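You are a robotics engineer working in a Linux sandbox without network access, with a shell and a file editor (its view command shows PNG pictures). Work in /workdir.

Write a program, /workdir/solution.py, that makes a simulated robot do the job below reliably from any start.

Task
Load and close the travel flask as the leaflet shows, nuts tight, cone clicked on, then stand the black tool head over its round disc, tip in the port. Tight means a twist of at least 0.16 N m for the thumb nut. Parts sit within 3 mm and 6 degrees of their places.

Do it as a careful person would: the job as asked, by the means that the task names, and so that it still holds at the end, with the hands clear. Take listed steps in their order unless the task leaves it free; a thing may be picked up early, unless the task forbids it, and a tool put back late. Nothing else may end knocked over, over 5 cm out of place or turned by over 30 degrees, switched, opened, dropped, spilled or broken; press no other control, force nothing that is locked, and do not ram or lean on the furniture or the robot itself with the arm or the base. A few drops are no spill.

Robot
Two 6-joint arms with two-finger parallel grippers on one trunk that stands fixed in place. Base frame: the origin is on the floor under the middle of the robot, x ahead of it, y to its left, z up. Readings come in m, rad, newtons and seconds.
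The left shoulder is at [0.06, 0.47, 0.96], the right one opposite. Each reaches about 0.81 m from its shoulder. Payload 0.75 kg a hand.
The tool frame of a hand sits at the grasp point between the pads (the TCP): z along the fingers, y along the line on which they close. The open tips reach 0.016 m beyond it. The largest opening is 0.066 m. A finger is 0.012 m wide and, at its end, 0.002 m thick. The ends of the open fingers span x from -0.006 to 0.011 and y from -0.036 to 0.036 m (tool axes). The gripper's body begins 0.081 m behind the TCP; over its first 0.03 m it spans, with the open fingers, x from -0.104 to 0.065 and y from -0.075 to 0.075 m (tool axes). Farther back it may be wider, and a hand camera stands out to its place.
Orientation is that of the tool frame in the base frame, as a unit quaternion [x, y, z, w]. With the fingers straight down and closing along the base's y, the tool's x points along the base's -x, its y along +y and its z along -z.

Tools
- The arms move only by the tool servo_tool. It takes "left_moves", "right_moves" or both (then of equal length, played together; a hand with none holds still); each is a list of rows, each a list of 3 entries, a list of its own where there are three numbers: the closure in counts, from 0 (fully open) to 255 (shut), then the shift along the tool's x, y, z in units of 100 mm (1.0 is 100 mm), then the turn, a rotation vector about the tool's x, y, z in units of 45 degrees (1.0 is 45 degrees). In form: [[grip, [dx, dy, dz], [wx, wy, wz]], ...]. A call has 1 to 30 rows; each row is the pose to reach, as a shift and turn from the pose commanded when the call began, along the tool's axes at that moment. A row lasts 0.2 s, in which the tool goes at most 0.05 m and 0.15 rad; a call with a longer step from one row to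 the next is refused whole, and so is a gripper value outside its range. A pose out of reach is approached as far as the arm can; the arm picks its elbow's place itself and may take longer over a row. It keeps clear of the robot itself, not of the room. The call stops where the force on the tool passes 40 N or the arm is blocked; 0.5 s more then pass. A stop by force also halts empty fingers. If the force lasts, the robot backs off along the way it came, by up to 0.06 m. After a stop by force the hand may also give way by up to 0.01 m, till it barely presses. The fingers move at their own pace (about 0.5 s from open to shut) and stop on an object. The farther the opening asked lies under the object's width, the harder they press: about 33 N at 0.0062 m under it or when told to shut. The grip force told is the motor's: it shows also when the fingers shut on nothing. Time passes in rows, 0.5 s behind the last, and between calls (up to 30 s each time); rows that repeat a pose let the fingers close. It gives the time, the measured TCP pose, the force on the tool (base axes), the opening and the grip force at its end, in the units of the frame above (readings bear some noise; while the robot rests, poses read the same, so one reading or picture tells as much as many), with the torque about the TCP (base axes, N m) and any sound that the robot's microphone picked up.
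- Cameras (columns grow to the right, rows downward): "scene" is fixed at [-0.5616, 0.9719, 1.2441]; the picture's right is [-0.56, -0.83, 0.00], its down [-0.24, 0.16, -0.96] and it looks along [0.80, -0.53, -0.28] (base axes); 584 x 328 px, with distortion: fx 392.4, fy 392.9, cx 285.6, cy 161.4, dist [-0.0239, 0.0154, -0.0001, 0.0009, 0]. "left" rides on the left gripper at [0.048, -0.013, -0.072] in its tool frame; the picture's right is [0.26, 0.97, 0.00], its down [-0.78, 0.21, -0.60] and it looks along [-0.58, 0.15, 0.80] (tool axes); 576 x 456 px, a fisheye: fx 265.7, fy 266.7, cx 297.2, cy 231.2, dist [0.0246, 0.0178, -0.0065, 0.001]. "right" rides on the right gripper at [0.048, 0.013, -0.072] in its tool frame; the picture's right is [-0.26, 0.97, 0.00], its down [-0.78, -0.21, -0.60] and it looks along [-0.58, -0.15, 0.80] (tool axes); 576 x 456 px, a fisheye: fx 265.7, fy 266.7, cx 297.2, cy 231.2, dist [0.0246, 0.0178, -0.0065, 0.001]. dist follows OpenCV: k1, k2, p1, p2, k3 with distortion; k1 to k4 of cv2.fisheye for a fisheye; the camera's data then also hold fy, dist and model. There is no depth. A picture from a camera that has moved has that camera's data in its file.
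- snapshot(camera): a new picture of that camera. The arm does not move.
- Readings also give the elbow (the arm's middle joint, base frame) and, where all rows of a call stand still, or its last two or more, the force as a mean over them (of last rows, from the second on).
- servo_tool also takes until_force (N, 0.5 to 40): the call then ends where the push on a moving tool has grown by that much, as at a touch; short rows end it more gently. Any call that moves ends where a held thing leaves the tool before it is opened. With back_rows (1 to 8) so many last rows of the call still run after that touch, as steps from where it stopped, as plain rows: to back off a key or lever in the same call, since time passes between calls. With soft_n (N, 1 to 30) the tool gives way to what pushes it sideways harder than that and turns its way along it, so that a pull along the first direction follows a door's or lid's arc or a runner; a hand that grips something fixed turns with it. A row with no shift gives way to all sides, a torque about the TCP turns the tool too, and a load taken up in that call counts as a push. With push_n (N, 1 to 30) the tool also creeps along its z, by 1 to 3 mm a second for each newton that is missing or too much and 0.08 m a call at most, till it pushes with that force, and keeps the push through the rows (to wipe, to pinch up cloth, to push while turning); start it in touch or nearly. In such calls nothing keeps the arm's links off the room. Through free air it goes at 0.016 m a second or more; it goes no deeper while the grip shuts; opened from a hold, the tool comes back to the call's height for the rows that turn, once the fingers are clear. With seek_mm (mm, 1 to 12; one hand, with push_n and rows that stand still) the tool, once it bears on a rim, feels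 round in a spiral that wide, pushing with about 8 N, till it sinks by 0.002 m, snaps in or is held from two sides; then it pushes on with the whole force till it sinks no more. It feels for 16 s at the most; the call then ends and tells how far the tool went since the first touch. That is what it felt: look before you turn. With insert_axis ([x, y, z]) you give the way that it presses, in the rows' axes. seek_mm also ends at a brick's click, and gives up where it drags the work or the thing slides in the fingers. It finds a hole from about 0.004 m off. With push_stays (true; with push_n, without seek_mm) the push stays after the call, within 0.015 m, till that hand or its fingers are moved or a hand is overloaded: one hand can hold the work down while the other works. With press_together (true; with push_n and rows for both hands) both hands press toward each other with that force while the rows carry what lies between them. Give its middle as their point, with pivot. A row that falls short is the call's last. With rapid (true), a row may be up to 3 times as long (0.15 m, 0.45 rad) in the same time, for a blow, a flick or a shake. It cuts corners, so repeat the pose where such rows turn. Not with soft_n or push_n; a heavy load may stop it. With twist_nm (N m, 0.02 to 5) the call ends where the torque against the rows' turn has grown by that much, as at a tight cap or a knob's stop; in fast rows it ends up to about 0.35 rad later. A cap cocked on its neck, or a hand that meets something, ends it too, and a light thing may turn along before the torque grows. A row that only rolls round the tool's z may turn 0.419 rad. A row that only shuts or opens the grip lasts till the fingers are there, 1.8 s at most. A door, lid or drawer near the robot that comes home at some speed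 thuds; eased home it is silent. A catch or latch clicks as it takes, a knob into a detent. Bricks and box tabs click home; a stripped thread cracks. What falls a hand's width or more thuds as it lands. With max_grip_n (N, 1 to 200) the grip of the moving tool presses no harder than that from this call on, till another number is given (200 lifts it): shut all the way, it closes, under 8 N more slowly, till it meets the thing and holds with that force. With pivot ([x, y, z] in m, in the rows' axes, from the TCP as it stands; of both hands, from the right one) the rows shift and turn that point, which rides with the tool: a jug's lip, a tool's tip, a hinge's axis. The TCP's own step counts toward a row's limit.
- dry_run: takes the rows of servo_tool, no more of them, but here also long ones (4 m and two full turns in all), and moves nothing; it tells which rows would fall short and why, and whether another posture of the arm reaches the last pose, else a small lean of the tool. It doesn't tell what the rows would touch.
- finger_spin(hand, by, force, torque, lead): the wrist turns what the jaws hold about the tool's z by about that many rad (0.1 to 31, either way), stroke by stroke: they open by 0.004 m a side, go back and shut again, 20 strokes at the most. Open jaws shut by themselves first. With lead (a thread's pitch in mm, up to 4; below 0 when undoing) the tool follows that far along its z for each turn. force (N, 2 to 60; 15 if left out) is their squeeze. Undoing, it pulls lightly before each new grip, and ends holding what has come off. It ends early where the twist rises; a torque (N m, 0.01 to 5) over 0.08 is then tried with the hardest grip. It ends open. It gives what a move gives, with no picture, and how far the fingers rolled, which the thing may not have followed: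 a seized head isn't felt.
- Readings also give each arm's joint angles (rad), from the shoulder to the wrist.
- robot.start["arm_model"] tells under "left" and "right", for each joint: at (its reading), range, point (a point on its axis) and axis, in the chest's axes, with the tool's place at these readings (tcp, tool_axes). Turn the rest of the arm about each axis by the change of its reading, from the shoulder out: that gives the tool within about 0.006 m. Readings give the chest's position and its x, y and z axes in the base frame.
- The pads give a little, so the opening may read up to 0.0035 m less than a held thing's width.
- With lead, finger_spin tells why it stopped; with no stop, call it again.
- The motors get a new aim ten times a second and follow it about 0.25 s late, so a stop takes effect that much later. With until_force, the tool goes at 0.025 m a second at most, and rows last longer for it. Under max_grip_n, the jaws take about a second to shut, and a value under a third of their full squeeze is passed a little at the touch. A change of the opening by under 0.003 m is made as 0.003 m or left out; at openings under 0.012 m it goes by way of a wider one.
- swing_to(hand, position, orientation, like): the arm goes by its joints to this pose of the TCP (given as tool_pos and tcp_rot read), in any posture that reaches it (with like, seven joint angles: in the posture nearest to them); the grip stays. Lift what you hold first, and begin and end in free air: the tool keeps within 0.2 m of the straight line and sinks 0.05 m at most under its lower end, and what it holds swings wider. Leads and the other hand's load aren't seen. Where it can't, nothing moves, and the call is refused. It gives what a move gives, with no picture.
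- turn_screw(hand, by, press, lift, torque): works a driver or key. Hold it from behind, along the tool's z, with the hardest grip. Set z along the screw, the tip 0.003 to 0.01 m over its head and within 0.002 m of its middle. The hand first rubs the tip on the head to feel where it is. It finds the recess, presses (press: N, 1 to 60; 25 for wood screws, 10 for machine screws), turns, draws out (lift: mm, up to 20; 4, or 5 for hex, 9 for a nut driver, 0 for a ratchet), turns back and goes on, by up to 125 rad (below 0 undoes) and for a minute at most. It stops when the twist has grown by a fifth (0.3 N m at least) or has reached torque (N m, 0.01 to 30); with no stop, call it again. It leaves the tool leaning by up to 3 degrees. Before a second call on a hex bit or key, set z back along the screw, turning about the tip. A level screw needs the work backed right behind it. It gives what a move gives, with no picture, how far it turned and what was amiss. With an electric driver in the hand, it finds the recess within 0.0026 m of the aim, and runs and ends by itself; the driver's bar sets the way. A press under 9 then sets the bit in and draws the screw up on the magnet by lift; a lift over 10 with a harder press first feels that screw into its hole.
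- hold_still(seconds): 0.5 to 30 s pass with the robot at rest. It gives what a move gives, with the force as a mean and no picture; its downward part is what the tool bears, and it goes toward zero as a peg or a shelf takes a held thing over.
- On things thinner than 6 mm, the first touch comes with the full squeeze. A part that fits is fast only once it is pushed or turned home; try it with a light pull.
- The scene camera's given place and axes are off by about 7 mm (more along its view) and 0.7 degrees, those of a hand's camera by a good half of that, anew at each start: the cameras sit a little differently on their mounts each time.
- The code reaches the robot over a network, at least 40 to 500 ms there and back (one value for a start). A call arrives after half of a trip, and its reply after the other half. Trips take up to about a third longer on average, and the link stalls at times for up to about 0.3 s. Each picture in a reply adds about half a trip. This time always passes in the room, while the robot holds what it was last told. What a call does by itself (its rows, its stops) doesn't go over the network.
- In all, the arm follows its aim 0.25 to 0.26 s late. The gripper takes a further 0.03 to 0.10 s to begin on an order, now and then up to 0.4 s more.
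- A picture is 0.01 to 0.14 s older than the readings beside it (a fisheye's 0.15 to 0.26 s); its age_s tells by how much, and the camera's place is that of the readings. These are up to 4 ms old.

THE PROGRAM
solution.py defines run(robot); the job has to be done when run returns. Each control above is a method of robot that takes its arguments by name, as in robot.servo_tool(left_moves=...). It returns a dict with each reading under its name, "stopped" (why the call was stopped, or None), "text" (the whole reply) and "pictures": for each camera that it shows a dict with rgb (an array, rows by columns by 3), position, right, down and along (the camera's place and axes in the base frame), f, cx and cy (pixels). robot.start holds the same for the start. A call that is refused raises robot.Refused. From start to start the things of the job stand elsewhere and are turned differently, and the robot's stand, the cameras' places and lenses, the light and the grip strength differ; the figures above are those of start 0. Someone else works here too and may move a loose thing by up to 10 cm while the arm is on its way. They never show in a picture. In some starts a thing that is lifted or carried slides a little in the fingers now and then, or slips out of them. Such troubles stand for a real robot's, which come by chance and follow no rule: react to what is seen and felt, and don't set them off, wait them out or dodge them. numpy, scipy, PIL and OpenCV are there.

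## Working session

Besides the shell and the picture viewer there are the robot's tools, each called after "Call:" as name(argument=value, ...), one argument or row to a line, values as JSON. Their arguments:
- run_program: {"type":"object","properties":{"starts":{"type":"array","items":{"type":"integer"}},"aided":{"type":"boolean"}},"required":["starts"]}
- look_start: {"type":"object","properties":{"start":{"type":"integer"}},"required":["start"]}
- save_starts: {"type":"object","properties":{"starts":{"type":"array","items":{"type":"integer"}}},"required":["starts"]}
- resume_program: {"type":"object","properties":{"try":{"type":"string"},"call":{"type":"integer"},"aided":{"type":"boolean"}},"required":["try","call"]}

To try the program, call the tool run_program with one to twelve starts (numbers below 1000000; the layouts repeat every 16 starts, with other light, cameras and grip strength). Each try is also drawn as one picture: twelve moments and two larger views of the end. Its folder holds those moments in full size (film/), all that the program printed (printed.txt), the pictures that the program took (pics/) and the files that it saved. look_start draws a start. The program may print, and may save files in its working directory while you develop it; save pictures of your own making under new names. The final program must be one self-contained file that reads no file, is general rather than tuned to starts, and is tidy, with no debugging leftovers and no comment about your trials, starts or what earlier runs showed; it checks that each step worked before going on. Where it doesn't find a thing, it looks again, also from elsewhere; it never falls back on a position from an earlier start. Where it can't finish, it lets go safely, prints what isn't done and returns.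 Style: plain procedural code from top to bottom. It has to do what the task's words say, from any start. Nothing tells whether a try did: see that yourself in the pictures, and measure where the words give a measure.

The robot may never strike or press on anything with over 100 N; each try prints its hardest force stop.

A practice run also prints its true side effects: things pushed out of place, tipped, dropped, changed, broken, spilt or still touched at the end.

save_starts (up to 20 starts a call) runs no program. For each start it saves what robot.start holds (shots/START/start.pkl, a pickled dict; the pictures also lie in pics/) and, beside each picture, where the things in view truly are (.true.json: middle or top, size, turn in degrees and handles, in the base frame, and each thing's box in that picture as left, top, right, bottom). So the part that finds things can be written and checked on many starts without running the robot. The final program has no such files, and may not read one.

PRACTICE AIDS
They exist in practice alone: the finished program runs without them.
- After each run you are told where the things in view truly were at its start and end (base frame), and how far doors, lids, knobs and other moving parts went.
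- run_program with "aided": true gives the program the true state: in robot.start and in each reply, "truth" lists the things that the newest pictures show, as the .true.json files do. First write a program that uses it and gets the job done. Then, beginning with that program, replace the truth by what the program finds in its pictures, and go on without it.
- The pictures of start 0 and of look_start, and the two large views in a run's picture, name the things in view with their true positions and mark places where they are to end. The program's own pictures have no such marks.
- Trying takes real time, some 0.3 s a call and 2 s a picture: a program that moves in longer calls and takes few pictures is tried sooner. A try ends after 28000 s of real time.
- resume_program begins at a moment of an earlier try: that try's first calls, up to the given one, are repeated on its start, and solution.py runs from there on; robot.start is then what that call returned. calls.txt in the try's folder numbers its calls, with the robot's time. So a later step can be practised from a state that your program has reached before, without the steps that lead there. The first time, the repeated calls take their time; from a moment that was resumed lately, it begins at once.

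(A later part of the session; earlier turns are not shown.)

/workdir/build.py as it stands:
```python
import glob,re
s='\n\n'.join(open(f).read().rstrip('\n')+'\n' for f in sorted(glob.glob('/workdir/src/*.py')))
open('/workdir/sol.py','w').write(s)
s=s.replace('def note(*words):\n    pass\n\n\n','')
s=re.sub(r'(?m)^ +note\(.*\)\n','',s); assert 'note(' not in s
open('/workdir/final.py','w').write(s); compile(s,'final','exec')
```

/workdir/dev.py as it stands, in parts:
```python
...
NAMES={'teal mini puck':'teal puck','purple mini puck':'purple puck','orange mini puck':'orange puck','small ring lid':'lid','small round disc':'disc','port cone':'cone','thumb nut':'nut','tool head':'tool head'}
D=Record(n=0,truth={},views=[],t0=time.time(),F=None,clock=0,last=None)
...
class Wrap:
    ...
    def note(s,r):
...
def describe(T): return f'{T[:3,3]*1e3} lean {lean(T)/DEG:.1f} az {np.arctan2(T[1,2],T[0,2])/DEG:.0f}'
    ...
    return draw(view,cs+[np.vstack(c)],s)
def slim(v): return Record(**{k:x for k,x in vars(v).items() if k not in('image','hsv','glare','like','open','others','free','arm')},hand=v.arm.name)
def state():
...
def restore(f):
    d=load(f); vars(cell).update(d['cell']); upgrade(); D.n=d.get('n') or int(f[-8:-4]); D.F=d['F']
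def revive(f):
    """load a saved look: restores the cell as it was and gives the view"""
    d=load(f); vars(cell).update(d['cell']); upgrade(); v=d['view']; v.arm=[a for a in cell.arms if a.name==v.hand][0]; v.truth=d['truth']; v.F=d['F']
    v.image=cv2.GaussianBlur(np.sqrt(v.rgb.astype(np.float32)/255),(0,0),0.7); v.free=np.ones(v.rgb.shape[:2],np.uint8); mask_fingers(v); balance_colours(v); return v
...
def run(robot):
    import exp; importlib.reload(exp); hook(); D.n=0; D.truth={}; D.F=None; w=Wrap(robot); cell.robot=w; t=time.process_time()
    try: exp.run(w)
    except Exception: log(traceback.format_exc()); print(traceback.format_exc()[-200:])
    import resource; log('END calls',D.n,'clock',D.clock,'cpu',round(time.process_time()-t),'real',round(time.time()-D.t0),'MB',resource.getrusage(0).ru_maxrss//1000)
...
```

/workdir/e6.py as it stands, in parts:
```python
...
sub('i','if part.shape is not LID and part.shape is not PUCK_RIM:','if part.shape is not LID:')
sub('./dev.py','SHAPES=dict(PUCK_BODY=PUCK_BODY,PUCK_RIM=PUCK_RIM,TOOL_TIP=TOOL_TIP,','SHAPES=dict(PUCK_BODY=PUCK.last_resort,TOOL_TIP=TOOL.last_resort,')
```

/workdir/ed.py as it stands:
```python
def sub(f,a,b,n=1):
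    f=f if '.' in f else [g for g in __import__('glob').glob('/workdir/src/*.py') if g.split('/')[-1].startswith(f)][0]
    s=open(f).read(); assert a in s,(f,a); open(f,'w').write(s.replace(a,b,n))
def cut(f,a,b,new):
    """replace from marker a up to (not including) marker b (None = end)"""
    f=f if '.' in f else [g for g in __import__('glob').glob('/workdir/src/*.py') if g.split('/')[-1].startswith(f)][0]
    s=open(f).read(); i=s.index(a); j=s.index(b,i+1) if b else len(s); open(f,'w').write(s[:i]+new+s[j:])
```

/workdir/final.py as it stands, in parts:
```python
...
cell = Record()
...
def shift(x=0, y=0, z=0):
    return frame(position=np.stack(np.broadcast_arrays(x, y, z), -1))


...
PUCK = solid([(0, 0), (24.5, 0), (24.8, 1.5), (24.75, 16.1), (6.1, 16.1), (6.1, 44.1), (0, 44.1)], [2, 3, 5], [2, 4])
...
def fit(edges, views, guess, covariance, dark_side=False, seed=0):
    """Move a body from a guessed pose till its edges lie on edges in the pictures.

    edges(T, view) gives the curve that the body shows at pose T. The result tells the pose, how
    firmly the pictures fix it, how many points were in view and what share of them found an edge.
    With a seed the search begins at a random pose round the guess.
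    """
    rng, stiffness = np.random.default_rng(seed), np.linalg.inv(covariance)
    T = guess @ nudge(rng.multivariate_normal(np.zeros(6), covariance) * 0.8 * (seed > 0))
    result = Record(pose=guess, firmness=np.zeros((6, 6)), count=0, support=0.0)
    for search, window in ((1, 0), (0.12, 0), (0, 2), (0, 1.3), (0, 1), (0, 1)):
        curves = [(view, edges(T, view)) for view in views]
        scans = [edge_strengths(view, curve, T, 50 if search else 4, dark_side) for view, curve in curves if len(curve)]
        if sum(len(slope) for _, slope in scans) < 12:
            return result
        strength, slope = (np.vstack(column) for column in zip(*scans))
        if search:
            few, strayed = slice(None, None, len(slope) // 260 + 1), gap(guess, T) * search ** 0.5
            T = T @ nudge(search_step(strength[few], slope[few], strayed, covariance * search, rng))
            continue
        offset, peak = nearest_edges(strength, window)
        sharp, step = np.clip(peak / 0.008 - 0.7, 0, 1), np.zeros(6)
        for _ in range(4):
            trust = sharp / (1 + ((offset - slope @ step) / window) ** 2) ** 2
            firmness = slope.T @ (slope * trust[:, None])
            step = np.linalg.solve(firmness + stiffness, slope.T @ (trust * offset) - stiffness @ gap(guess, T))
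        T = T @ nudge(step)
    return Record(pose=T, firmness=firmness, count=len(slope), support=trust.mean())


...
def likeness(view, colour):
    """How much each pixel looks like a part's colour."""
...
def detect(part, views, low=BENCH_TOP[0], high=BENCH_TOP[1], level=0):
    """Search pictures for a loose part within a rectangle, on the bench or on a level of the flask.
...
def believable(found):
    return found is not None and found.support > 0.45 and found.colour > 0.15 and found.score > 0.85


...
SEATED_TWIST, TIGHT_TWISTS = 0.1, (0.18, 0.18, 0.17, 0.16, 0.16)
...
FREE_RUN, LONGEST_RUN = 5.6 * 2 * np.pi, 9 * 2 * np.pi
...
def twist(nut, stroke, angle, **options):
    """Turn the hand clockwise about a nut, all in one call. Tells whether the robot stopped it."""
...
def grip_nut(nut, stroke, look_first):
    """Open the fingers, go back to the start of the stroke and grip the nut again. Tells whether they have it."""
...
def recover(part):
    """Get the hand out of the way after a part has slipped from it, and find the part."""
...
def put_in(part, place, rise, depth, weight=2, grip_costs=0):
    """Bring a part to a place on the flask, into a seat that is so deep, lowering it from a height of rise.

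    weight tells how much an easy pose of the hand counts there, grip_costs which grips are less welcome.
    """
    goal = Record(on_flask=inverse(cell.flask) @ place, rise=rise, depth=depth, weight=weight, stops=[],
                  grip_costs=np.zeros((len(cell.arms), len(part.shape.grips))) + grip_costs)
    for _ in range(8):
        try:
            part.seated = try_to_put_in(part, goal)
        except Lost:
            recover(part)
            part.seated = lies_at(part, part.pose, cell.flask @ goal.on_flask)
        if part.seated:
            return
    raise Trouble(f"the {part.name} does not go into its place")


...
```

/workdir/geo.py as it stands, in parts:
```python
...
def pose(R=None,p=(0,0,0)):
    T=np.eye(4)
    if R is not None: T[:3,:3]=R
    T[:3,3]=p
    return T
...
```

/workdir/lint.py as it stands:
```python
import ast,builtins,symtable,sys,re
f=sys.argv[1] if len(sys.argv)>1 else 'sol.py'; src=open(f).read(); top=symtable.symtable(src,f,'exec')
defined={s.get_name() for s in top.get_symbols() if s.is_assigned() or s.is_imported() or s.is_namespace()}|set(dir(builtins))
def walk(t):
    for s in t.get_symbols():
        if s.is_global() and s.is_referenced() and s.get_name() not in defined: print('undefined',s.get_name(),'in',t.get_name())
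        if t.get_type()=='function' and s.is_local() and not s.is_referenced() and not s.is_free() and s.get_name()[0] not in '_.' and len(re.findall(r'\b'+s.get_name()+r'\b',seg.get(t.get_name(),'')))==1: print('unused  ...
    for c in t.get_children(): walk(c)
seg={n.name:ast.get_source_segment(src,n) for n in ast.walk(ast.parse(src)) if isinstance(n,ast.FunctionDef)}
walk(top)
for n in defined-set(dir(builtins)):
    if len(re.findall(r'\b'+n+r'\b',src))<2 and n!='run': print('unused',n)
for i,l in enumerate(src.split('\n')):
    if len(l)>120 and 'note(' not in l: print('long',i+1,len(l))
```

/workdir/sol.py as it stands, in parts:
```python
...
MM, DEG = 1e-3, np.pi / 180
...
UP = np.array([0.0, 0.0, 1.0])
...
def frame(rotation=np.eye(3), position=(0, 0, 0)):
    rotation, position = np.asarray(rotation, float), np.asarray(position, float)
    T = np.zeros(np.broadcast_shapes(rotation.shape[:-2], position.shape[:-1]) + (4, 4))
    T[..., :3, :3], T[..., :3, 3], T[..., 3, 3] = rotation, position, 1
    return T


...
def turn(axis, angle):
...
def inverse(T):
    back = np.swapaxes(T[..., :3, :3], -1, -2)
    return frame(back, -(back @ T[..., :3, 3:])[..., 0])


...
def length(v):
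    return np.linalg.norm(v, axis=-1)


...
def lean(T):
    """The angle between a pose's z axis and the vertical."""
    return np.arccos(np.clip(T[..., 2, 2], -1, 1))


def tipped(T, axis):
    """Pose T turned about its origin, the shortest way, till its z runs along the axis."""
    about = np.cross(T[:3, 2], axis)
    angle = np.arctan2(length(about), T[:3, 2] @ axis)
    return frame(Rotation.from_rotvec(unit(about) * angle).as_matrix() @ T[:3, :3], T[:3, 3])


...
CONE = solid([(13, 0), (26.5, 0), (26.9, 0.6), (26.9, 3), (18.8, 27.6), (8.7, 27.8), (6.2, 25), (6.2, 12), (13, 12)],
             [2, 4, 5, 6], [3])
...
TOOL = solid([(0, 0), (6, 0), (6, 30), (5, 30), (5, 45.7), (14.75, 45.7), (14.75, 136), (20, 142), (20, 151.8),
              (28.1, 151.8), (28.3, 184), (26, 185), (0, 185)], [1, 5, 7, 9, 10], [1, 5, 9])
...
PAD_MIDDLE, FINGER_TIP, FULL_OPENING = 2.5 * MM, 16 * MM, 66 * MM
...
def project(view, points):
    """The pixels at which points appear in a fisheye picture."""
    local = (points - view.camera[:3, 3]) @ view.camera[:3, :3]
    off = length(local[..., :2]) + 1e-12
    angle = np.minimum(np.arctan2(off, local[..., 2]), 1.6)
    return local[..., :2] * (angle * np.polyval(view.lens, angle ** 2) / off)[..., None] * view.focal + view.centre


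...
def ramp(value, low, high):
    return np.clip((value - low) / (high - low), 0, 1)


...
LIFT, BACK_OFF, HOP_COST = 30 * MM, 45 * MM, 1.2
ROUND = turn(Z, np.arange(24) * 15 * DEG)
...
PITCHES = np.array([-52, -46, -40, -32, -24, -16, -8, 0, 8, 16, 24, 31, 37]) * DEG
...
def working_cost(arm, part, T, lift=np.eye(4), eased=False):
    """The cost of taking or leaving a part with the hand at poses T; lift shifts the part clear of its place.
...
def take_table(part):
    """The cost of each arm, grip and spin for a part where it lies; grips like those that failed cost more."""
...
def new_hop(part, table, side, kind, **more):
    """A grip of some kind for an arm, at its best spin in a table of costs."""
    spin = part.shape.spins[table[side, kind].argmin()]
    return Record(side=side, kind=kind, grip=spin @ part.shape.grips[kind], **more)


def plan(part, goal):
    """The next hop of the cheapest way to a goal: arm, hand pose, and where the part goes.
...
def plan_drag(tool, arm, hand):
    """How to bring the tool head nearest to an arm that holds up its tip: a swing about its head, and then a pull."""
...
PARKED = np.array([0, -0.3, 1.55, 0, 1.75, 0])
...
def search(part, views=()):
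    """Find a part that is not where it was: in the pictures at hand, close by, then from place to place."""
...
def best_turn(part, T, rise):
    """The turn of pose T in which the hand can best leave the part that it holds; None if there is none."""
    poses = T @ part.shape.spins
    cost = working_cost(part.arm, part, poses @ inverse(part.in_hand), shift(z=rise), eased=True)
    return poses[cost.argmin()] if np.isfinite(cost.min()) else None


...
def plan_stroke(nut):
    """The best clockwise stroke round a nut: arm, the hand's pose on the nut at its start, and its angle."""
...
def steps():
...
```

View /workdir/v/a.jpg

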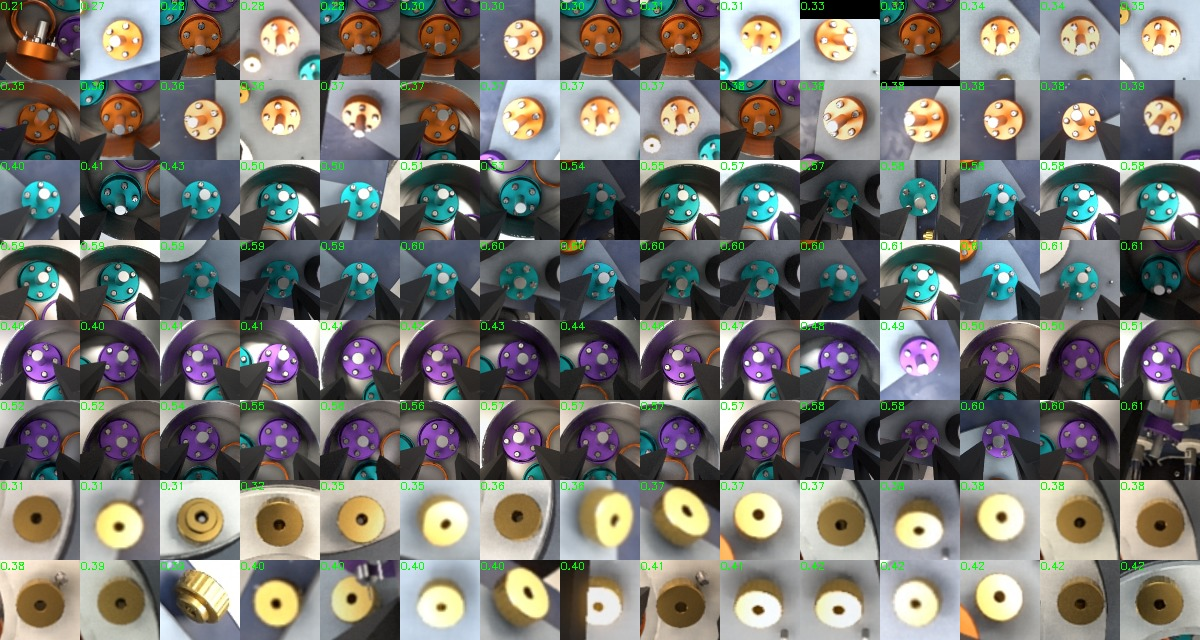

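```bash
cd /workdir && cat > c3.py <<'E'
from dev import *
for n in (34,46):
    v=revive(f'runs/035_start30005/lk/{n:04d}.pkl')
    t=v.truth['orange mini puck'][0]; c=t['centre']-v.F; u=project(v,c[None]-[0,0,.006])[0].astype(int); print(c*1e3,t['tilt'],u,v.arm.board_colour)
    p=v.rgb[u[1]-18:u[1]+19:6,u[0]-18:u[0]+19:9]; h=v.hsv[u[1]-18:u[1]+19:6,u[0]-18:u[0]+19:9]
    for a,b in zip(p,h): print(' | '.join(f'{x[0]} {x[1]} {x[2]} h{y[0]:.0f} s{y[1]:.2f} v{y[2]:.2f}' for x,y in zip(a,b)))
E
OMP_NUM_THREADS=1 python3 c3.py; cat src/e_parts.py | sed -n 1,40p
```

```text
[ -50. -388.   21.] 19 [245  88] [216. 221. 225.]
255 242 211 h60 s0.05 v0.91 | 255 255 255 h216 s0.12 v1.12 | 253 254 230 h160 s0.06 v1.05 | 255 254 235 h178 s0.05 v1.05 | 207 185 156 h39 s0.10 v0.78
252 251 237 h196 s0.07 v1.06 | 205 164 122 h33 s0.26 v0.83 | 253 252 219 h114 s0.06 v1.04 | 255 255 233 h165 s0.06 v1.05 | 255 255 254 h212 s0.10 v1.10
255 254 235 h187 s0.06 v1.05 | 255 255 238 h187 s0.06 v1.05 | 252 251 253 h217 s0.13 v1.12 | 255 255 223 h119 s0.06 v1.05 | 209 176 155 h25 s0.14 v0.86
255 253 223 h124 s0.05 v1.04 | 255 255 243 h193 s0.07 v1.06 | 255 255 255 h215 s0.12 v1.13 | 251 252 219 h115 s0.06 v1.05 | 251 251 216 h102 s0.07 v1.04
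251 223 167 h49 s0.21 v0.97 | 255 239 177 h54 s0.22 v0.98 | 250 207 163 h31 s0.23 v0.97 | 255 255 203 h82 s0.15 v1.05 | 255 255 231 h147 s0.06 v1.05
255 255 206 h86 s0.14 v1.05 | 255 255 188 h75 s0.20 v1.05 | 255 201 110 h40 s0.51 v0.99 | 255 229 138 h52 s0.39 v0.99 | 255 240 223 h72 s0.01 v0.96
255 255 219 h105 s0.07 v1.05 | 255 251 191 h68 s0.17 v0.99 | 255 235 148 h55 s0.34 v0.99 | 255 218 124 h47 s0.44 v0.99 | 255 255 244 h199 s0.04 v1.03
[ -50. -388.   21.] 19 [288  76] [199. 204. 209.]
255 255 228 h130 s0.05 v1.14 | 255 255 208 h83 s0.12 v1.13 | 255 255 250 h209 s0.09 v1.19 | 255 255 220 h101 s0.08 v1.14 | 205 176 151 h30 s0.14 v0.84
255 255 225 h120 s0.05 v1.14 | 255 255 216 h98 s0.09 v1.14 | 255 254 202 h79 s0.15 v1.12 | 251 249 221 h119 s0.05 v1.12 | 255 254 219 h99 s0.08 v1.14
228 209 190 h55 s0.03 v0.98 | 255 255 218 h95 s0.09 v1.14 | 255 255 252 h212 s0.09 v1.18 | 251 252 252 h214 s0.12 v1.21 | 255 255 255 h222 s0.08 v1.07
255 231 171 h51 s0.24 v1.05 | 255 220 150 h45 s0.33 v1.07 | 255 243 232 h340 s0.03 v1.05 | 254 255 255 h214 s0.12 v1.22 | 188 159 118 h38 s0.22 v0.89
255 255 191 h76 s0.19 v1.13 | 255 206 124 h40 s0.46 v1.07 | 251 156 85 h27 s0.61 v1.06 | 255 253 211 h87 s0.10 v1.12 | 255 253 223 h107 s0.06 v1.12
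247 249 201 h86 s0.13 v1.12 | 254 239 164 h60 s0.26 v1.07 | 255 247 173 h64 s0.25 v1.09 | 255 255 206 h86 s0.13 v1.13 | 253 253 228 h138 s0.05 v1.13
247 237 196 h71 s0.11 v1.03 | 255 237 219 h47 s0.04 v1.03 | 254 254 194 h79 s0.18 v1.14 | 158 126 110 h20 s0.18 v0.74 | 251 250 224 h139 s0.05 v1.12
# ---------------------------------------------------------------- finding the parts

HUES = {"teal": (186, 22, 0.3), "purple": (266, 22, 0.25), "orange": (23, 16, 0.4), "brass": (42, 14, 0.25)}


def ramp(value, low, high):
    return np.clip((value - low) / (high - low), 0, 1)


def balance_colours(view):
    """Keep hue, saturation and brightness of a picture, judged against the grey-blue of the board."""
    points = level_grid(BOARD[0] + 8 * MM, BOARD[1] - 8 * MM, 0, 15 * MM).reshape(-1, 3)
    points = points[visible(view, points, bodies())]
    if len(points) > 25:
        view.arm.board_colour = np.median(sample(view.rgb, project(view, points)), 0)
    balanced = cv2.GaussianBlur(view.rgb, (3, 3), 0) * [0.84, 0.91, 1.0] / view.arm.board_colour
    view.hsv = cv2.cvtColor(balanced.astype(np.float32), cv2.COLOR_RGB2HSV)
    view.glare = view.rgb.min(2) > 245


def likeness(view, colour):
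    """How much each pixel looks like a part's colour."""
    hue, saturation, value = cv2.split(view.hsv)
    white = np.maximum(ramp(value, 1.03, 1.2), view.glare) * ramp(saturation, 0.32, 0.22)
    if colour == "white":
        return white
    if colour == "black":
        return ramp(value, 0.72, 0.58) * ramp(saturation, 0.33, 0.22)
    middle, width, least = HUES[colour]
    tinted = ramp(abs(hue - middle), 1.3 * width, 0.7 * width) * ramp(saturation, 0.6 * least, least)
    return np.maximum(tinted, 0.7 * white) if colour == "brass" else tinted


def silhouette(view, shape, T):
    mask = np.zeros_like(view.free)
    rims = [project(view, apply(T, circle(r, z, 32)[:, :3])) for r, z in shape.profile]
    for a, b, (_, rise) in zip(rims, rims[1:], np.diff(shape.profile, axis=0)):
        if rise > 0:
            cv2.fillConvexPoly(mask, cv2.convexHull(np.round(np.r_[a, b] * 16).astype(np.int32)), 1, shift=4)
    return mask
```

```bash
cd /workdir && cat > n3.py <<'E'
import re,glob,sys,numpy as np
free=[0,0]; early=[]; seqs=[]
for d in sorted(sum([glob.glob(f'runs/{a}*') for a in sys.argv[1:]],[])):
    L=open(d+'/log.txt').read().split('\n')
    for name in('first nut','second nut'):
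        st=[l for l in L if ' stroke '+name in l]
        tw=[re.search(r'nut (True|False) .*nut \[(.*?)\] (\S+) flask \[(.*?)\] (\S+)',l) for l in L if 'twisted '+name in l]; tw=[m for m in tw if m]
        if not st or len(tw)<3: continue
        y=[float(m[3])-float(m[5]) for m in tw]; dd=np.array([0]+[(a-b+20)%360-20 for a,b in zip(y,y[1:])]); left=dd.sum()-np.cumsum(dd)
        tilt=int(st[0].split()[-1])>0
        free[tilt]+=(left>40).sum(); early+=[(d[-7:],name[:3],tilt,int(l)) for l,m in zip(left,tw) if l>40 and m[1]=='True']
        if tilt: seqs.append(d[-7:]+' '+' '.join(st[0].split()[-4:])+' '+' '.join(m[1][0]+str(int(l)) for l,m in zip(left,tw) if l<=40))
print(free,early); print('\n'.join(seqs))
E
python3 n3.py 027 029 030 032 033
```

```text
[np.int64(448), np.int64(348)] [('start79', 'sec', False, 1914), ('start82', 'sec', True, 927)]
start52 left 115 lean 16 F12 T9 T0
start58 left 85 lean 40 F33 T6 F1 T1 T0
start60 right 110 lean 16 T14 F2 T3 F1 T2 F0 T0 T0
start50 right 90 lean 40 T17 F0 T0 T0
start65 left 115 lean 16 F23 T17 F0 T0 T0
start71 right 115 lean 32 T21 F9 T7 F2 T2 F1 T1 T0
start82 right 90 lean 40 T17 F9 T9 F7 T7 F5 T5 F3 F0 T0 T0
start84 left 115 lean 16 F27 T23 F11 T11 F8 T8 F6 T4 F3 T3 F1 T1 F0 T0 F0 T0 F0 T0 T0
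start87 right 115 lean 32 T11 T0
start90 right 95 lean 46 T17 F6 T6 F3 F1 T1 T0
start92 right 110 lean 16 T8 F1 T0 T0
tart145 left 115 lean 16 F19 T16 F1 T0 T0
tart146 right 90 lean 40 F35 T17 F8 T7 F1 T1 T0
tart148 left 115 lean 16 T40 F30 T27 F25 T25 F5 T6 F4 T4 F4 T4 F3 T3 F0 T0 F0 T0 T0
tart151 right 100 lean 24 T15 F6 T2 F0 T0 T0
tart154 left 85 lean 40 T37 F14 T14 F11 T11 F8 T8 F6 T6 F6 T4 F2 T2 F0 T0 T0
tart156 right 110 lean 16 T25 F15 T15 F13 T13 F1 T0 T0
```

```bash
cd /workdir && python3 - <<'E'
from ed import *
sub('e','''HUES = {"teal": (186, 22, 0.3), "purple": (266, 22, 0.25), "orange": (23, 16, 0.4), "brass": (42, 14, 0.25)}
''','''# Each colour's hue, its range and the least saturation; and the same where a highlight washes the colour out.
HUES = {"teal": (186, 22, 0.3), "purple": (266, 22, 0.25), "orange": (23, 16, 0.4), "brass": (42, 14, 0.25)}
WASHED_HUES = {"teal": (186, 16, 0.22), "purple": (290, 25, 0.2), "orange": (65, 50, 0.1), "brass": (60, 30, 0.2)}
''')
sub('e','''    view.glare = view.rgb.min(2) > 245
''','''    view.glare, view.washed = view.rgb.min(2) > 245, view.rgb.max(2) > 245
''')
sub('e','''    middle, width, least = HUES[colour]
    tinted = ramp(abs(hue - middle), 1.3 * width, 0.7 * width) * ramp(saturation, 0.6 * least, least)
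''','''    plain, washed = (ramp(abs(hue - middle), 1.3 * width, 0.7 * width) * ramp(saturation, 0.6 * least, least)
                     for middle, width, least in (HUES[colour], WASHED_HUES[colour]))
    tinted = np.maximum(plain, 0.8 * washed * view.washed)
''')
sub('./dev.py',"'hsv','glare',","'hsv','glare','washed',")
E
grep -n "def search" -A24 src/h_looking.py; sed -n 64,112p src/j_nuts.py; grep -n "def recover" -A12 src/k_job.py
```

```text
145:def search(part, views=()):
146-    """Find a part that is not where it was: in the pictures at hand, close by, then from place to place."""
147-    known, views = part.pose, list(views)
148-    points = [(x, y, 0) for y in (-0.2, -0.36, 0.2, 0, -0.5) for x in (-0.08, 0.12)]
149-    if known is not None:
150-        near = (known @ part.shape.middle)[:3, 3] * [1, 1, 0]
151-        points = [near, near] + sorted(points, key=lambda point: length(point - near))
152-    if over_flask(known):
153-        points = [cell.flask[:3, 3] + FLANGE * UP] * 3 + points[1:]
154-    for attempt, point in enumerate([None] + points):
155-        view = point is not None and look_at(point, 0.15 - point[Z] / 2, views)
156-        if view and view.localised:
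157-            views.append(view)
158-        if len(views) > over_flask(known):
159-            found = spot(part, views[-4:], known, known is not None and attempt < 3)
160-            if found:
161-                part.pose = found.pose
162-                return
163-    raise Trouble(f"the {part.name} was not found")
164-
165-
166-def look_again(part, views):
167-    """Add a new side's view of a part that seems to lie out of every hand's reach, and fit it anew."""
168-    view = len(views) < 3 and look_at((part.pose @ part.shape.middle)[:3, 3], 0.09, views)
169-    if not view:
    squeeze(arm)
    return holds(arm, NUT)


def make_strokes(nut, stroke):
    """Turn a nut stroke by stroke, the last ones slowly. Tells whether the wrist felt it tight."""
    for count in range(int(LONGEST_RUN / min(stroke.angle, 120 * DEG))):
        if not grip_nut(nut, stroke, stroke.upright or count % 3 == 0):
            return False
        angle = min(stroke.angle, max(FREE_RUN - nut.turned, 150 * DEG))
        stopped = twist(nut, stroke, angle, twist_nm=SEATED_TWIST)
        note("twisted", nut, stopped)
        nut.turned += angle
        if stopped and nut.turned > FREE_RUN / 2:
            if not grip_nut(nut, stroke, True):
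                return False
            tight = twist(nut, stroke, 0.5, twist_nm=TIGHT_TWISTS[nut.tests])
            note("twisted", nut, tight)
            nut.tests += 1
            if tight or nut.tests == len(TIGHT_TWISTS):
                twist(nut, stroke, 0.15)
                return tight
        if nut.turned > LONGEST_RUN:
            break
    return False


def screw_down(nut, seat):
    """Screw a nut that sits on its stud down to a seat, given in the flask's frame, till it is tight."""
    nut.turned = 0
    for _ in range(3):
        nut.pose, nut.tests = shift(*(cell.flask @ seat)[:3, 3]), 0
        stroke = plan_stroke(nut)
        note("stroke", nut, f"{stroke.arm.name} {stroke.angle / DEG:.0f} lean {180 - lean(stroke.grip) / DEG:.0f}")
        set_opening(stroke.arm, NUT.opening + 6 * MM)
        travel(stroke.arm, nut.pose @ stroke.grip @ shift(z=-BACK_OFF))
        follow_nut(nut, look(stroke.arm))
        glide(stroke.arm, nut.pose @ stroke.grip)
        cell.flask_still = False
        tight = make_strokes(nut, stroke)
        set_opening(stroke.arm, NUT.opening + 6 * MM)
        follow_nut(nut, look(stroke.arm))
        down = sits_in(nut, nut.pose, stroke.arm.view)
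        retreat(stroke.arm)
        nut.pose = cell.flask @ seat
        follow_flask()
        if tight and down:
            return
    raise Trouble(f"the {nut.name} does not get tight")
18:def recover(part):
19-    """Get the hand out of the way after a part has slipped from it, and find the part."""
20-    arm = part.arm
21-    drop_from_hand(arm)
22-    set_opening(arm, part.shape.opening)
23-    retreat(arm)
24-    search(part, [look(arm)])
25-
26-
27-def try_to_put_in(part, goal):
28-    """Fetch a part, lower it into its place and let go. Tells whether a picture then shows it there."""
29-    if not cell.flask_still:
30-        follow_flask()
```

```bash
cd /workdir && python3 - <<'E'
from ed import *
sub('j','''def make_strokes(nut, stroke):''','''def wring(nut, stroke):
    """Twist a seated nut as hard as the fingers can: from a few new grips, each till they slip on it."""
    for _ in range(3):
        if grip_nut(nut, stroke, True):
            twist(nut, stroke, 0.3)
            note("twisted", nut, False)


def make_strokes(nut, stroke):''')
sub('j','''        nut.turned += angle
        if stopped and nut.turned > FREE_RUN / 2:
            if not grip_nut(nut, stroke, True):
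                return False
            tight = twist(nut, stroke, 0.5, twist_nm=TIGHT_TWISTS[nut.tests])
            note("twisted", nut, tight)
            nut.tests += 1
            if tight or nut.tests == len(TIGHT_TWISTS):
                twist(nut, stroke, 0.15)
                return tight
        if nut.turned > LONGEST_RUN:
            break
    return False
''','''        if stopped and nut.turned > FREE_RUN / 2:
            tight = grip_nut(nut, stroke, True) and twist(nut, stroke, 0.5, twist_nm=tests.pop(0))
            note("twisted", nut, tight)
            if tight or not tests:
                wring(nut, stroke)
                return tight
        else:
            nut.turned += angle
        if nut.turned > LONGEST_RUN:
            break
    return False
''')
sub('j','''Tells whether the wrist felt it tight."""
''','''Tells whether the wrist felt it tight."""
    tests = list(TIGHT_TWISTS)
''')
sub('j','''    for _ in range(3):
        nut.pose, nut.tests = shift(*(cell.flask @ seat)[:3, 3]), 0
''','''    for _ in range(4):
        nut.pose = shift(*(cell.flask @ seat)[:3, 3])
''')
sub('h','''    points = [(x, y, 0) for y in (-0.2, -0.36, 0.2, 0, -0.5) for x in (-0.08, 0.12)]
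    if known is not None:''','''    points = [(x, y, 0) for y in (-0.2, -0.36, 0.2, 0, -0.5) for x in (-0.08, 0.12)]
    if known is not None:''')
sub('h','''enumerate([None] + points):''','''enumerate([None] + 2 * points):''')
sub('h','''close by, then from place to place."""
    known, views''','''close by, then from place to place.

    A second round shows the same places from other sides.
    """
    known, views''')
sub('k','''        except Lost:
            recover(part)''','''        except Lost as slip:
            print(f"Looking again, since {slip}.")
            recover(part)''')
E
python3 build.py && python3 lint.py final.py; cat > c4.py <<'E'
from dev import *
d='runs/035_start30005/lk/%04d.pkl'
for ns in ((13,25,28,31,34,37),(34,),(46,),(40,43,46,49)):
    vs=[revive(d%n) for n in ns]; revive(d%49); p=cell.parts[4]
    f=detect(p,vs); print(ns,describe(f.pose),'sup %.2f col %.2f'%(f.support,f.colour),believable(f),(f.pose@PUCK.middle)[:3,3]*1e3)
v=revive(d%34); cv2.imwrite('v/a.jpg',np.vstack([np.hstack([v.rgb[...,::-1]]+[np.dstack([likeness(v,c)*255]*3) for c in ('orange',)]),np.hstack([np.dstack([likeness(v,c)*255]*3) for c in ('purple','teal')])]))
E
OMP_NUM_THREADS=1 python3 c4.py
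```

```text
(13, 25, 28, 31, 34, 37) [ -49.9 -380.4   -0.9] lean 17.5 az -91 sup 0.79 col 0.33 True [ -50.1 -387.    20.1]
(34,) [ -50.  -380.4   -0.9] lean 17.6 az -91 sup 0.79 col 0.33 True [ -50.1 -387.    20.1]
(46,) [ -49.9 -380.2   -0.4] lean 19.0 az -93 sup 0.82 col 0.44 True [ -50.3 -387.3   20.5]
(40, 43, 46, 49) [ -49.9 -380.2   -0.4] lean 19.0 az -93 sup 0.82 col 0.44 True [ -50.3 -387.3   20.5][ WARN:0@2.903] global loadsave.cpp:1063 imwrite_ Unsupported depth image for selected encoder is fallbacked to CV_8U.
```

View /workdir/v/a.jpg

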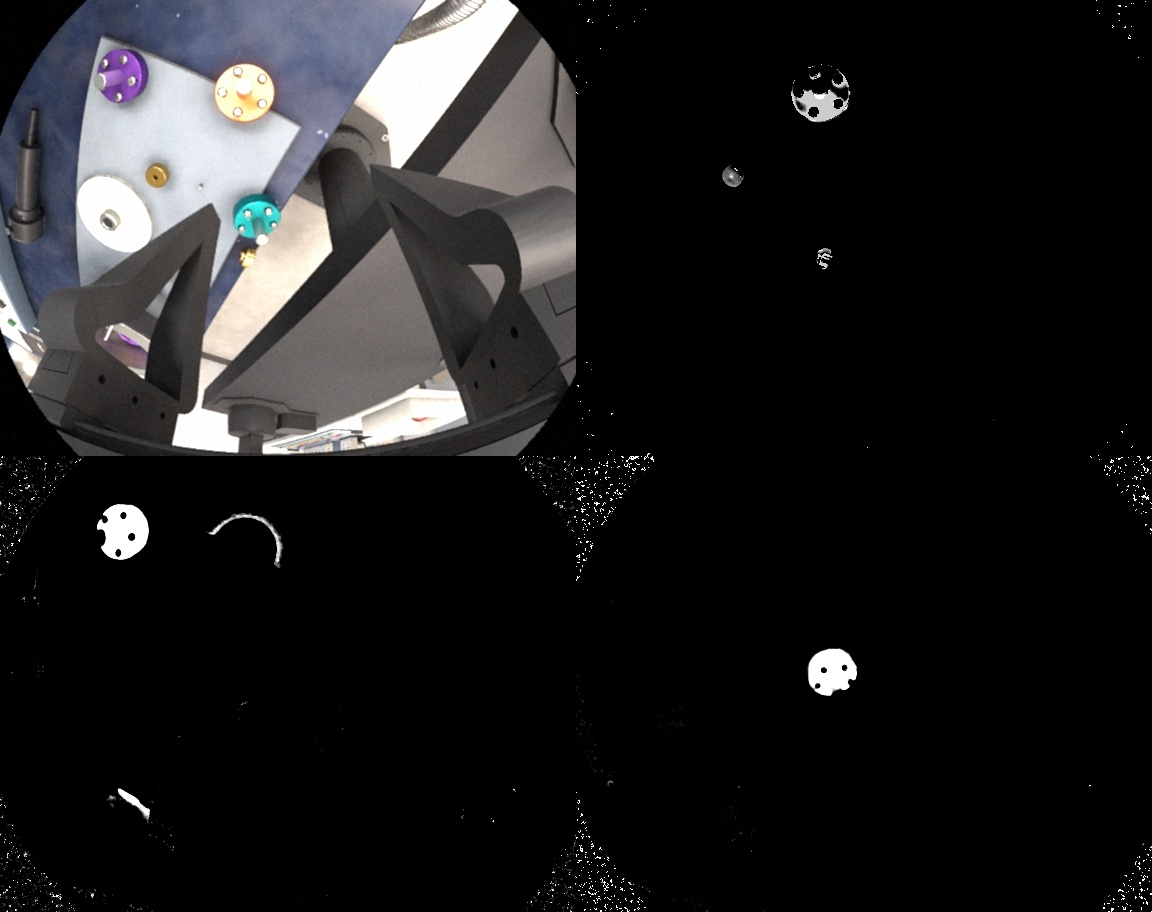

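```bash
cd /workdir && cat > c5.py <<'E'
"""redo the survey's detection on saved looks and compare with the truth"""
import glob,sys
from dev import *
for d in sorted(sum([glob.glob(f'runs/{a}*') for a in sys.argv[1:]],[])):
    fs=sorted(glob.glob(d+'/lk/*.pkl'))
    if len(fs)<7 or not fs[0].endswith('0000.pkl'): continue
    cks=sorted(int(f.split('/')[-1][:-4]) for f in glob.glob(d+'/ck/*.pkl'))
    fs=[f for f in fs[1:] if int(f[-8:-4])<=(min(cks[1],38) if len(cks)>1 else 38)]
    vs=[revive(f) for f in fs]; truth,F=vs[-1].truth,vs[-1].F; vs=[v for v in vs if v.localised]; o=[]; low=9
    for p in cell.parts: p.pose=None
    for p in cell.parts:
        f=detect(p,vs)
        if not believable(f): o.append(f'{p.name} MISSED'); continue
        p.pose=f.pose; c=(f.pose@p.shape.middle)[:3,3]; low=min(low,f.score)
        tr=[t for k,ts in truth.items() if k in NAMES and p.name.endswith(NAMES[k]) for t in ts]
        if tr:
            t=min(tr,key=lambda t:length(t['centre']-F-c)); e=length(t['centre']-F-c)*1e3; a=abs(t['tilt']-lean(f.pose)/DEG)
            if e>(8 if p.shape is TOOL else 3.5) or a>8 and p.shape is not TOOL: o.append(f"{p.name} off {e:.1f} tilt {t['tilt']} vs {lean(f.pose)/DEG:.0f}")
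    print(d[5:],f'{low:.2f}','; '.join(o),flush=True)
E
export OMP_NUM_THREADS=1; (timeout 570 python3 c5.py 033 035 032 027 > o0.txt 2>&1 &  timeout 570 python3 c5.py 030 029 026 > o1.txt 2>&1; wait); cat o0.txt o1.txt | awk 'NF>2 || $2<1.0'; cat o0.txt o1.txt | wc -l
```

```text
032_start10001 1.30 tool head MISSED; second nut off 2.3 tilt 0 vs 12
032_start10008 1.37 second nut off 6.5 tilt 46 vs 53
032_start20002 1.34 second nut off 3.0 tilt 0 vs 14
033_start156 1.39 first nut off 189.1 tilt 0 vs 0
029_start78 1.41 second nut off 2.7 tilt 45 vs 53
49
```

```bash
cd /workdir && cat > p5.py <<'E'
"""ideal-execution plan check with the flask at other places: p5.py x y run..."""
import glob,sys
from dev import *
sol.note=lambda *a:None
fx,fy=map(float,sys.argv[1:3])
for d in sorted(sum([glob.glob(f'runs/{a}*') for a in sys.argv[3:]],[])):
    ck=sorted(glob.glob(d+'/ck/*.pkl'),key=lambda f:int(f.split('/')[-1][:-4]))[1]; restore(ck); o=[]
    for a in cell.arms: a.base=shift(*(D.F-[fx,fy,.808]))@a.base; a.q=PARKED
    lid,disc,teal,purple,orange,tool,cone,n1,n2=cell.parts
    def put_in(part,place,rise,depth,weight=2,grip_costs=0):
        goal=Record(on_flask=inverse(cell.flask)@place,rise=rise,depth=depth,weight=weight,stops=[],grip_costs=np.zeros((2,len(part.shape.grips)))+grip_costs); s=''
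        for _ in range(8):
            hop=plan(part,goal)
            if hop is None:
                sh=part.shape; part.shape=sh.last_resort or sh; table=take_table(part); ok=sh is TOOL and np.isfinite(table.min())
                if ok:
                    hop=new_hop(part,table,*np.unravel_index(table.argmin(),table.shape)[:2]); start=shift(z=11*MM)@part.pose@hop.grip
                    sw,pu=plan_drag(part,cell.arms[hop.side],start); part.pose=pu@part.pose; s+='d'
                part.shape=sh
                if ok: continue
                s+='?NOPLAN'; break
            s+='LR'[hop.side]
            if hop.last: break
            arm=cell.arms[hop.side]; part.arm=arm; part.in_hand=inverse(hop.grip); T=best_turn(part,hop.place,LIFT); part.arm=None
            part.pose=hop.place if T is None else T
            if part.shape is not TOOL and lean(part.pose)<50*DEG: part.pose=frame(tipped(part.pose,UP)[:3,:3],part.pose[:3,3]*[1,1,0])
            goal.stops.append(part.pose)
        else: s+='?LOOP'
        part.pose=place; part.seated=True; o.append(part.name[:4]+':'+s)
    def screw_down(nut,seat):
        nut.pose=seat
        try: s=plan_stroke(nut); o.append(f'[{s.arm.name[0]}{s.angle/DEG:.0f}/{180-lean(s.grip)/DEG:.0f}]')
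        except Trouble: o.append('?NOSTROKE')
    def click_on(cone):
        poses=(cone.pose@shift(z=CONE.height)@ROUND[:,None]@turn(Y,np.pi+PITCHES)@shift(-PAD_MIDDLE,0,-FINGER_TIP)).reshape(-1,4,4)
        if not np.isfinite(min(working_cost(a,cone,poses,shift(z=LIFT)).min() for a in cell.arms)): o.append('?NOPRESS')
    sol.put_in,sol.screw_down,sol.click_on=put_in,screw_down,click_on
    for name,step,*a in sol.steps()[2:]: step(*a)
    print(d[-3:],' '.join(o),flush=True)
E
export OMP_NUM_THREADS=1; (timeout 570 sh -c 'for p in ".415 .13" ".515 .18"; do echo $p; python3 p5.py $p 033; done' > o0.txt 2>&1 &  timeout 570 sh -c 'for p in ".515 .13" ".465 .23" ".465 .03"; do echo $p; python3 p5.py $p 033_start14; done' > o1.txt 2>&1; wait); cat o0.txt o1.txt
```

```text
.415 .13
144 teal:RL purp:RL oran:RL lid:L firs:RL [l320/0] seco:RRL [l325/0] disc:L cone:L tool:RR
145 teal:L purp:RL oran:RL lid:L firs:RL [l325/0] seco:RL [l325/0] disc:L cone:L tool:RR
146 teal:RL purp:RL oran:RL lid:L firs:RL [l325/0] seco:RL [l325/0] disc:L cone:L tool:RR
147 teal:RL purp:RL oran:RL lid:L firs:RL [l325/0] seco:RL [l325/0] disc:R cone:L tool:RR
148 teal:RL purp:RL oran:RL lid:L firs:RL [l320/0] seco:RL [l325/0] disc:L cone:L tool:RR
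150 teal:L purp:RL oran:RL lid:L firs:RL [l315/0] seco:RL [l320/0] disc:RL cone:L tool:RR
151 teal:RL purp:RL oran:RL lid:L firs:RL [l325/0] seco:RL [l325/0] disc:L cone:L tool:RR
.515 .13
144 teal:RL purp:RL oran:RL lid:L firs:RL [l325/0] seco:R [l110/32] disc:?NOPLAN cone:L tool:dRR
145 teal:L purp:RL oran:RL lid:L firs:RL [l320/0] seco:L [l100/24] disc:RL cone:L tool:ddRR
146 teal:RL purp:RL oran:RL lid:L firs:RL [l325/0] seco:L [l110/32] disc:R cone:L tool:ddRR
147 teal:RL purp:RL oran:RL lid:L firs:RL [l320/0] seco:L [l95/24] disc:RL cone:L tool:dRR
148 teal:RL purp:RL oran:RL lid:L firs:RL [l325/0] seco:R [l110/32] disc:RL cone:L tool:dRR
.465 .23
144 teal:L purp:RL oran:L lid:L firs:RL [l320/0] seco:RRL [l325/0] disc:L cone:L tool:L
145 teal:L purp:RL oran:RL lid:L firs:RL [l325/0] seco:L [l320/0] disc:L cone:L tool:L
146 teal:L purp:L oran:L lid:L firs:RL [l320/0] seco:L [l325/0] disc:L cone:L tool:L
147 teal:L purp:RL oran:L lid:L firs:RL [l325/0] seco:LL [l320/0] disc:L cone:L tool:L
148 teal:RL purp:RL oran:L lid:L firs:RL [l320/0] seco:RL [l325/0] disc:L cone:L tool:L
.465 .03
144 teal:R purp:R oran:R lid:L firs:RL [l320/0] seco:RR [r115/16] disc:R cone:R tool:RR
145 teal:R purp:R oran:R lid:L firs:RL [l325/0] seco:R [r100/8] disc:R cone:R tool:R
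```

```bash
cd /workdir && ls && cmp solution.py final_034.py && echo same034; python3 build.py; python3 lint.py final.py; wc -l final.py final_034.py; diff final_034.py final.py
```

```text
L
N
R
S
T_005_start12.pkl
T_005_start9.pkl
__pycache__
ba.py
ba_cams.pkl
build.py
c1.py
c1_030.pkl
c1_033.pkl
c2.py
c3.py
c4.py
c5.py
dev.py
e1.py
e10.py
e2.py
e3.py
e4.py
e5.py
e6.py
e7.py
e8.py
e9.py
ed.py
exp.py
exp_all.py
exp_all2.py
exp_cal.py
exp_fric.py
f1.py
f2.py
f3.py
f4.py
f5.py
final.py
final_034.py
geo.py
kin.py
lint.py
m1.pkl
m1.py
m10.py
m11.py
m12.py
m13.py
m2.py
m3.py
m4.py
m5.py
m6.py
m7.py
m8.py
m9.py
meas.py
mont.py
mv.py
n2.py
n3.py
o0.txt
o1.txt
p1.py
p2.py
p3.py
p4.py
p5.py
p88.pkl
pics
plot.py
pucks.py
runs
shots
show.py
sol.py
solution.py
solution_dev.py
src
src_026
src_029
src_030
src_031
src_033
start0
t1.py
t10.py
t11.py
t12.py
t13.py
t14.py
t15.py
t16.py
t17.py
t18.py
t19.py
t2.py
t20.py
t21.py
t22.py
t23.py
t24.py
t25.py
t26.py
t27.py
t28.py
t29.py
t3.py
t30.py
t31.py
t32.py
t33.py
t34.py
t35.py
t36.py
t37.py
t4.py
t5.py
t6.py
t7.py
t8.py
t9.py
tomo.py
toolT.pkl
v
same034
  2098 final.py
  2085 final_034.py
  4183 total
653a654
> # Each colour's hue, its range and the least saturation; and the same where a highlight washes the colour out.
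654a656
> WASHED_HUES = {"teal": (186, 16, 0.22), "purple": (290, 25, 0.2), "orange": (65, 50, 0.1), "brass": (60, 30, 0.2)}
669c671
<     view.glare = view.rgb.min(2) > 245
---
>     view.glare, view.washed = view.rgb.min(2) > 245, view.rgb.max(2) > 245
680,681c682,684
<     middle, width, least = HUES[colour]
<     tinted = ramp(abs(hue - middle), 1.3 * width, 0.7 * width) * ramp(saturation, 0.6 * least, least)
---
>     plain, washed = (ramp(abs(hue - middle), 1.3 * width, 0.7 * width) * ramp(saturation, 0.6 * least, least)
>                      for middle, width, least in (HUES[colour], WASHED_HUES[colour]))
>     tinted = np.maximum(plain, 0.8 * washed * view.washed)
1415c1418,1421
<     """Find a part that is not where it was: in the pictures at hand, close by, then from place to place."""
---
>     """Find a part that is not where it was: in the pictures at hand, close by, then from place to place.
> 
>     A second round shows the same places from other sides.
>     """
1423c1429
<     for attempt, point in enumerate([None] + points):
---
>     for attempt, point in enumerate([None] + 2 * points):
1869a1876,1882
> def wring(nut, stroke):
>     """Twist a seated nut as hard as the fingers can: from a few new grips, each till they slip on it."""
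>     for _ in range(3):
>         if grip_nut(nut, stroke, True):
>             twist(nut, stroke, 0.3)
> 
> 
1871a1885
>     tests = list(TIGHT_TWISTS)
1877d1890
<         nut.turned += angle
1879,1884c1892,1894
<             if not grip_nut(nut, stroke, True):
<                 return False
<             tight = twist(nut, stroke, 0.5, twist_nm=TIGHT_TWISTS[nut.tests])
<             nut.tests += 1
<             if tight or nut.tests == len(TIGHT_TWISTS):
<                 twist(nut, stroke, 0.15)
---
>             tight = grip_nut(nut, stroke, True) and twist(nut, stroke, 0.5, twist_nm=tests.pop(0))
>             if tight or not tests:
>                 wring(nut, stroke)
1885a1896,1897
>         else:
>             nut.turned += angle
1894,1895c1906,1907
<     for _ in range(3):
<         nut.pose, nut.tests = shift(*(cell.flask @ seat)[:3, 3]), 0
---
>     for _ in range(4):
>         nut.pose = shift(*(cell.flask @ seat)[:3, 3])
2003c2015,2016
<         except Lost:
---
>         except Lost as slip:
>             print(f"Looking again, since {slip}.")
```

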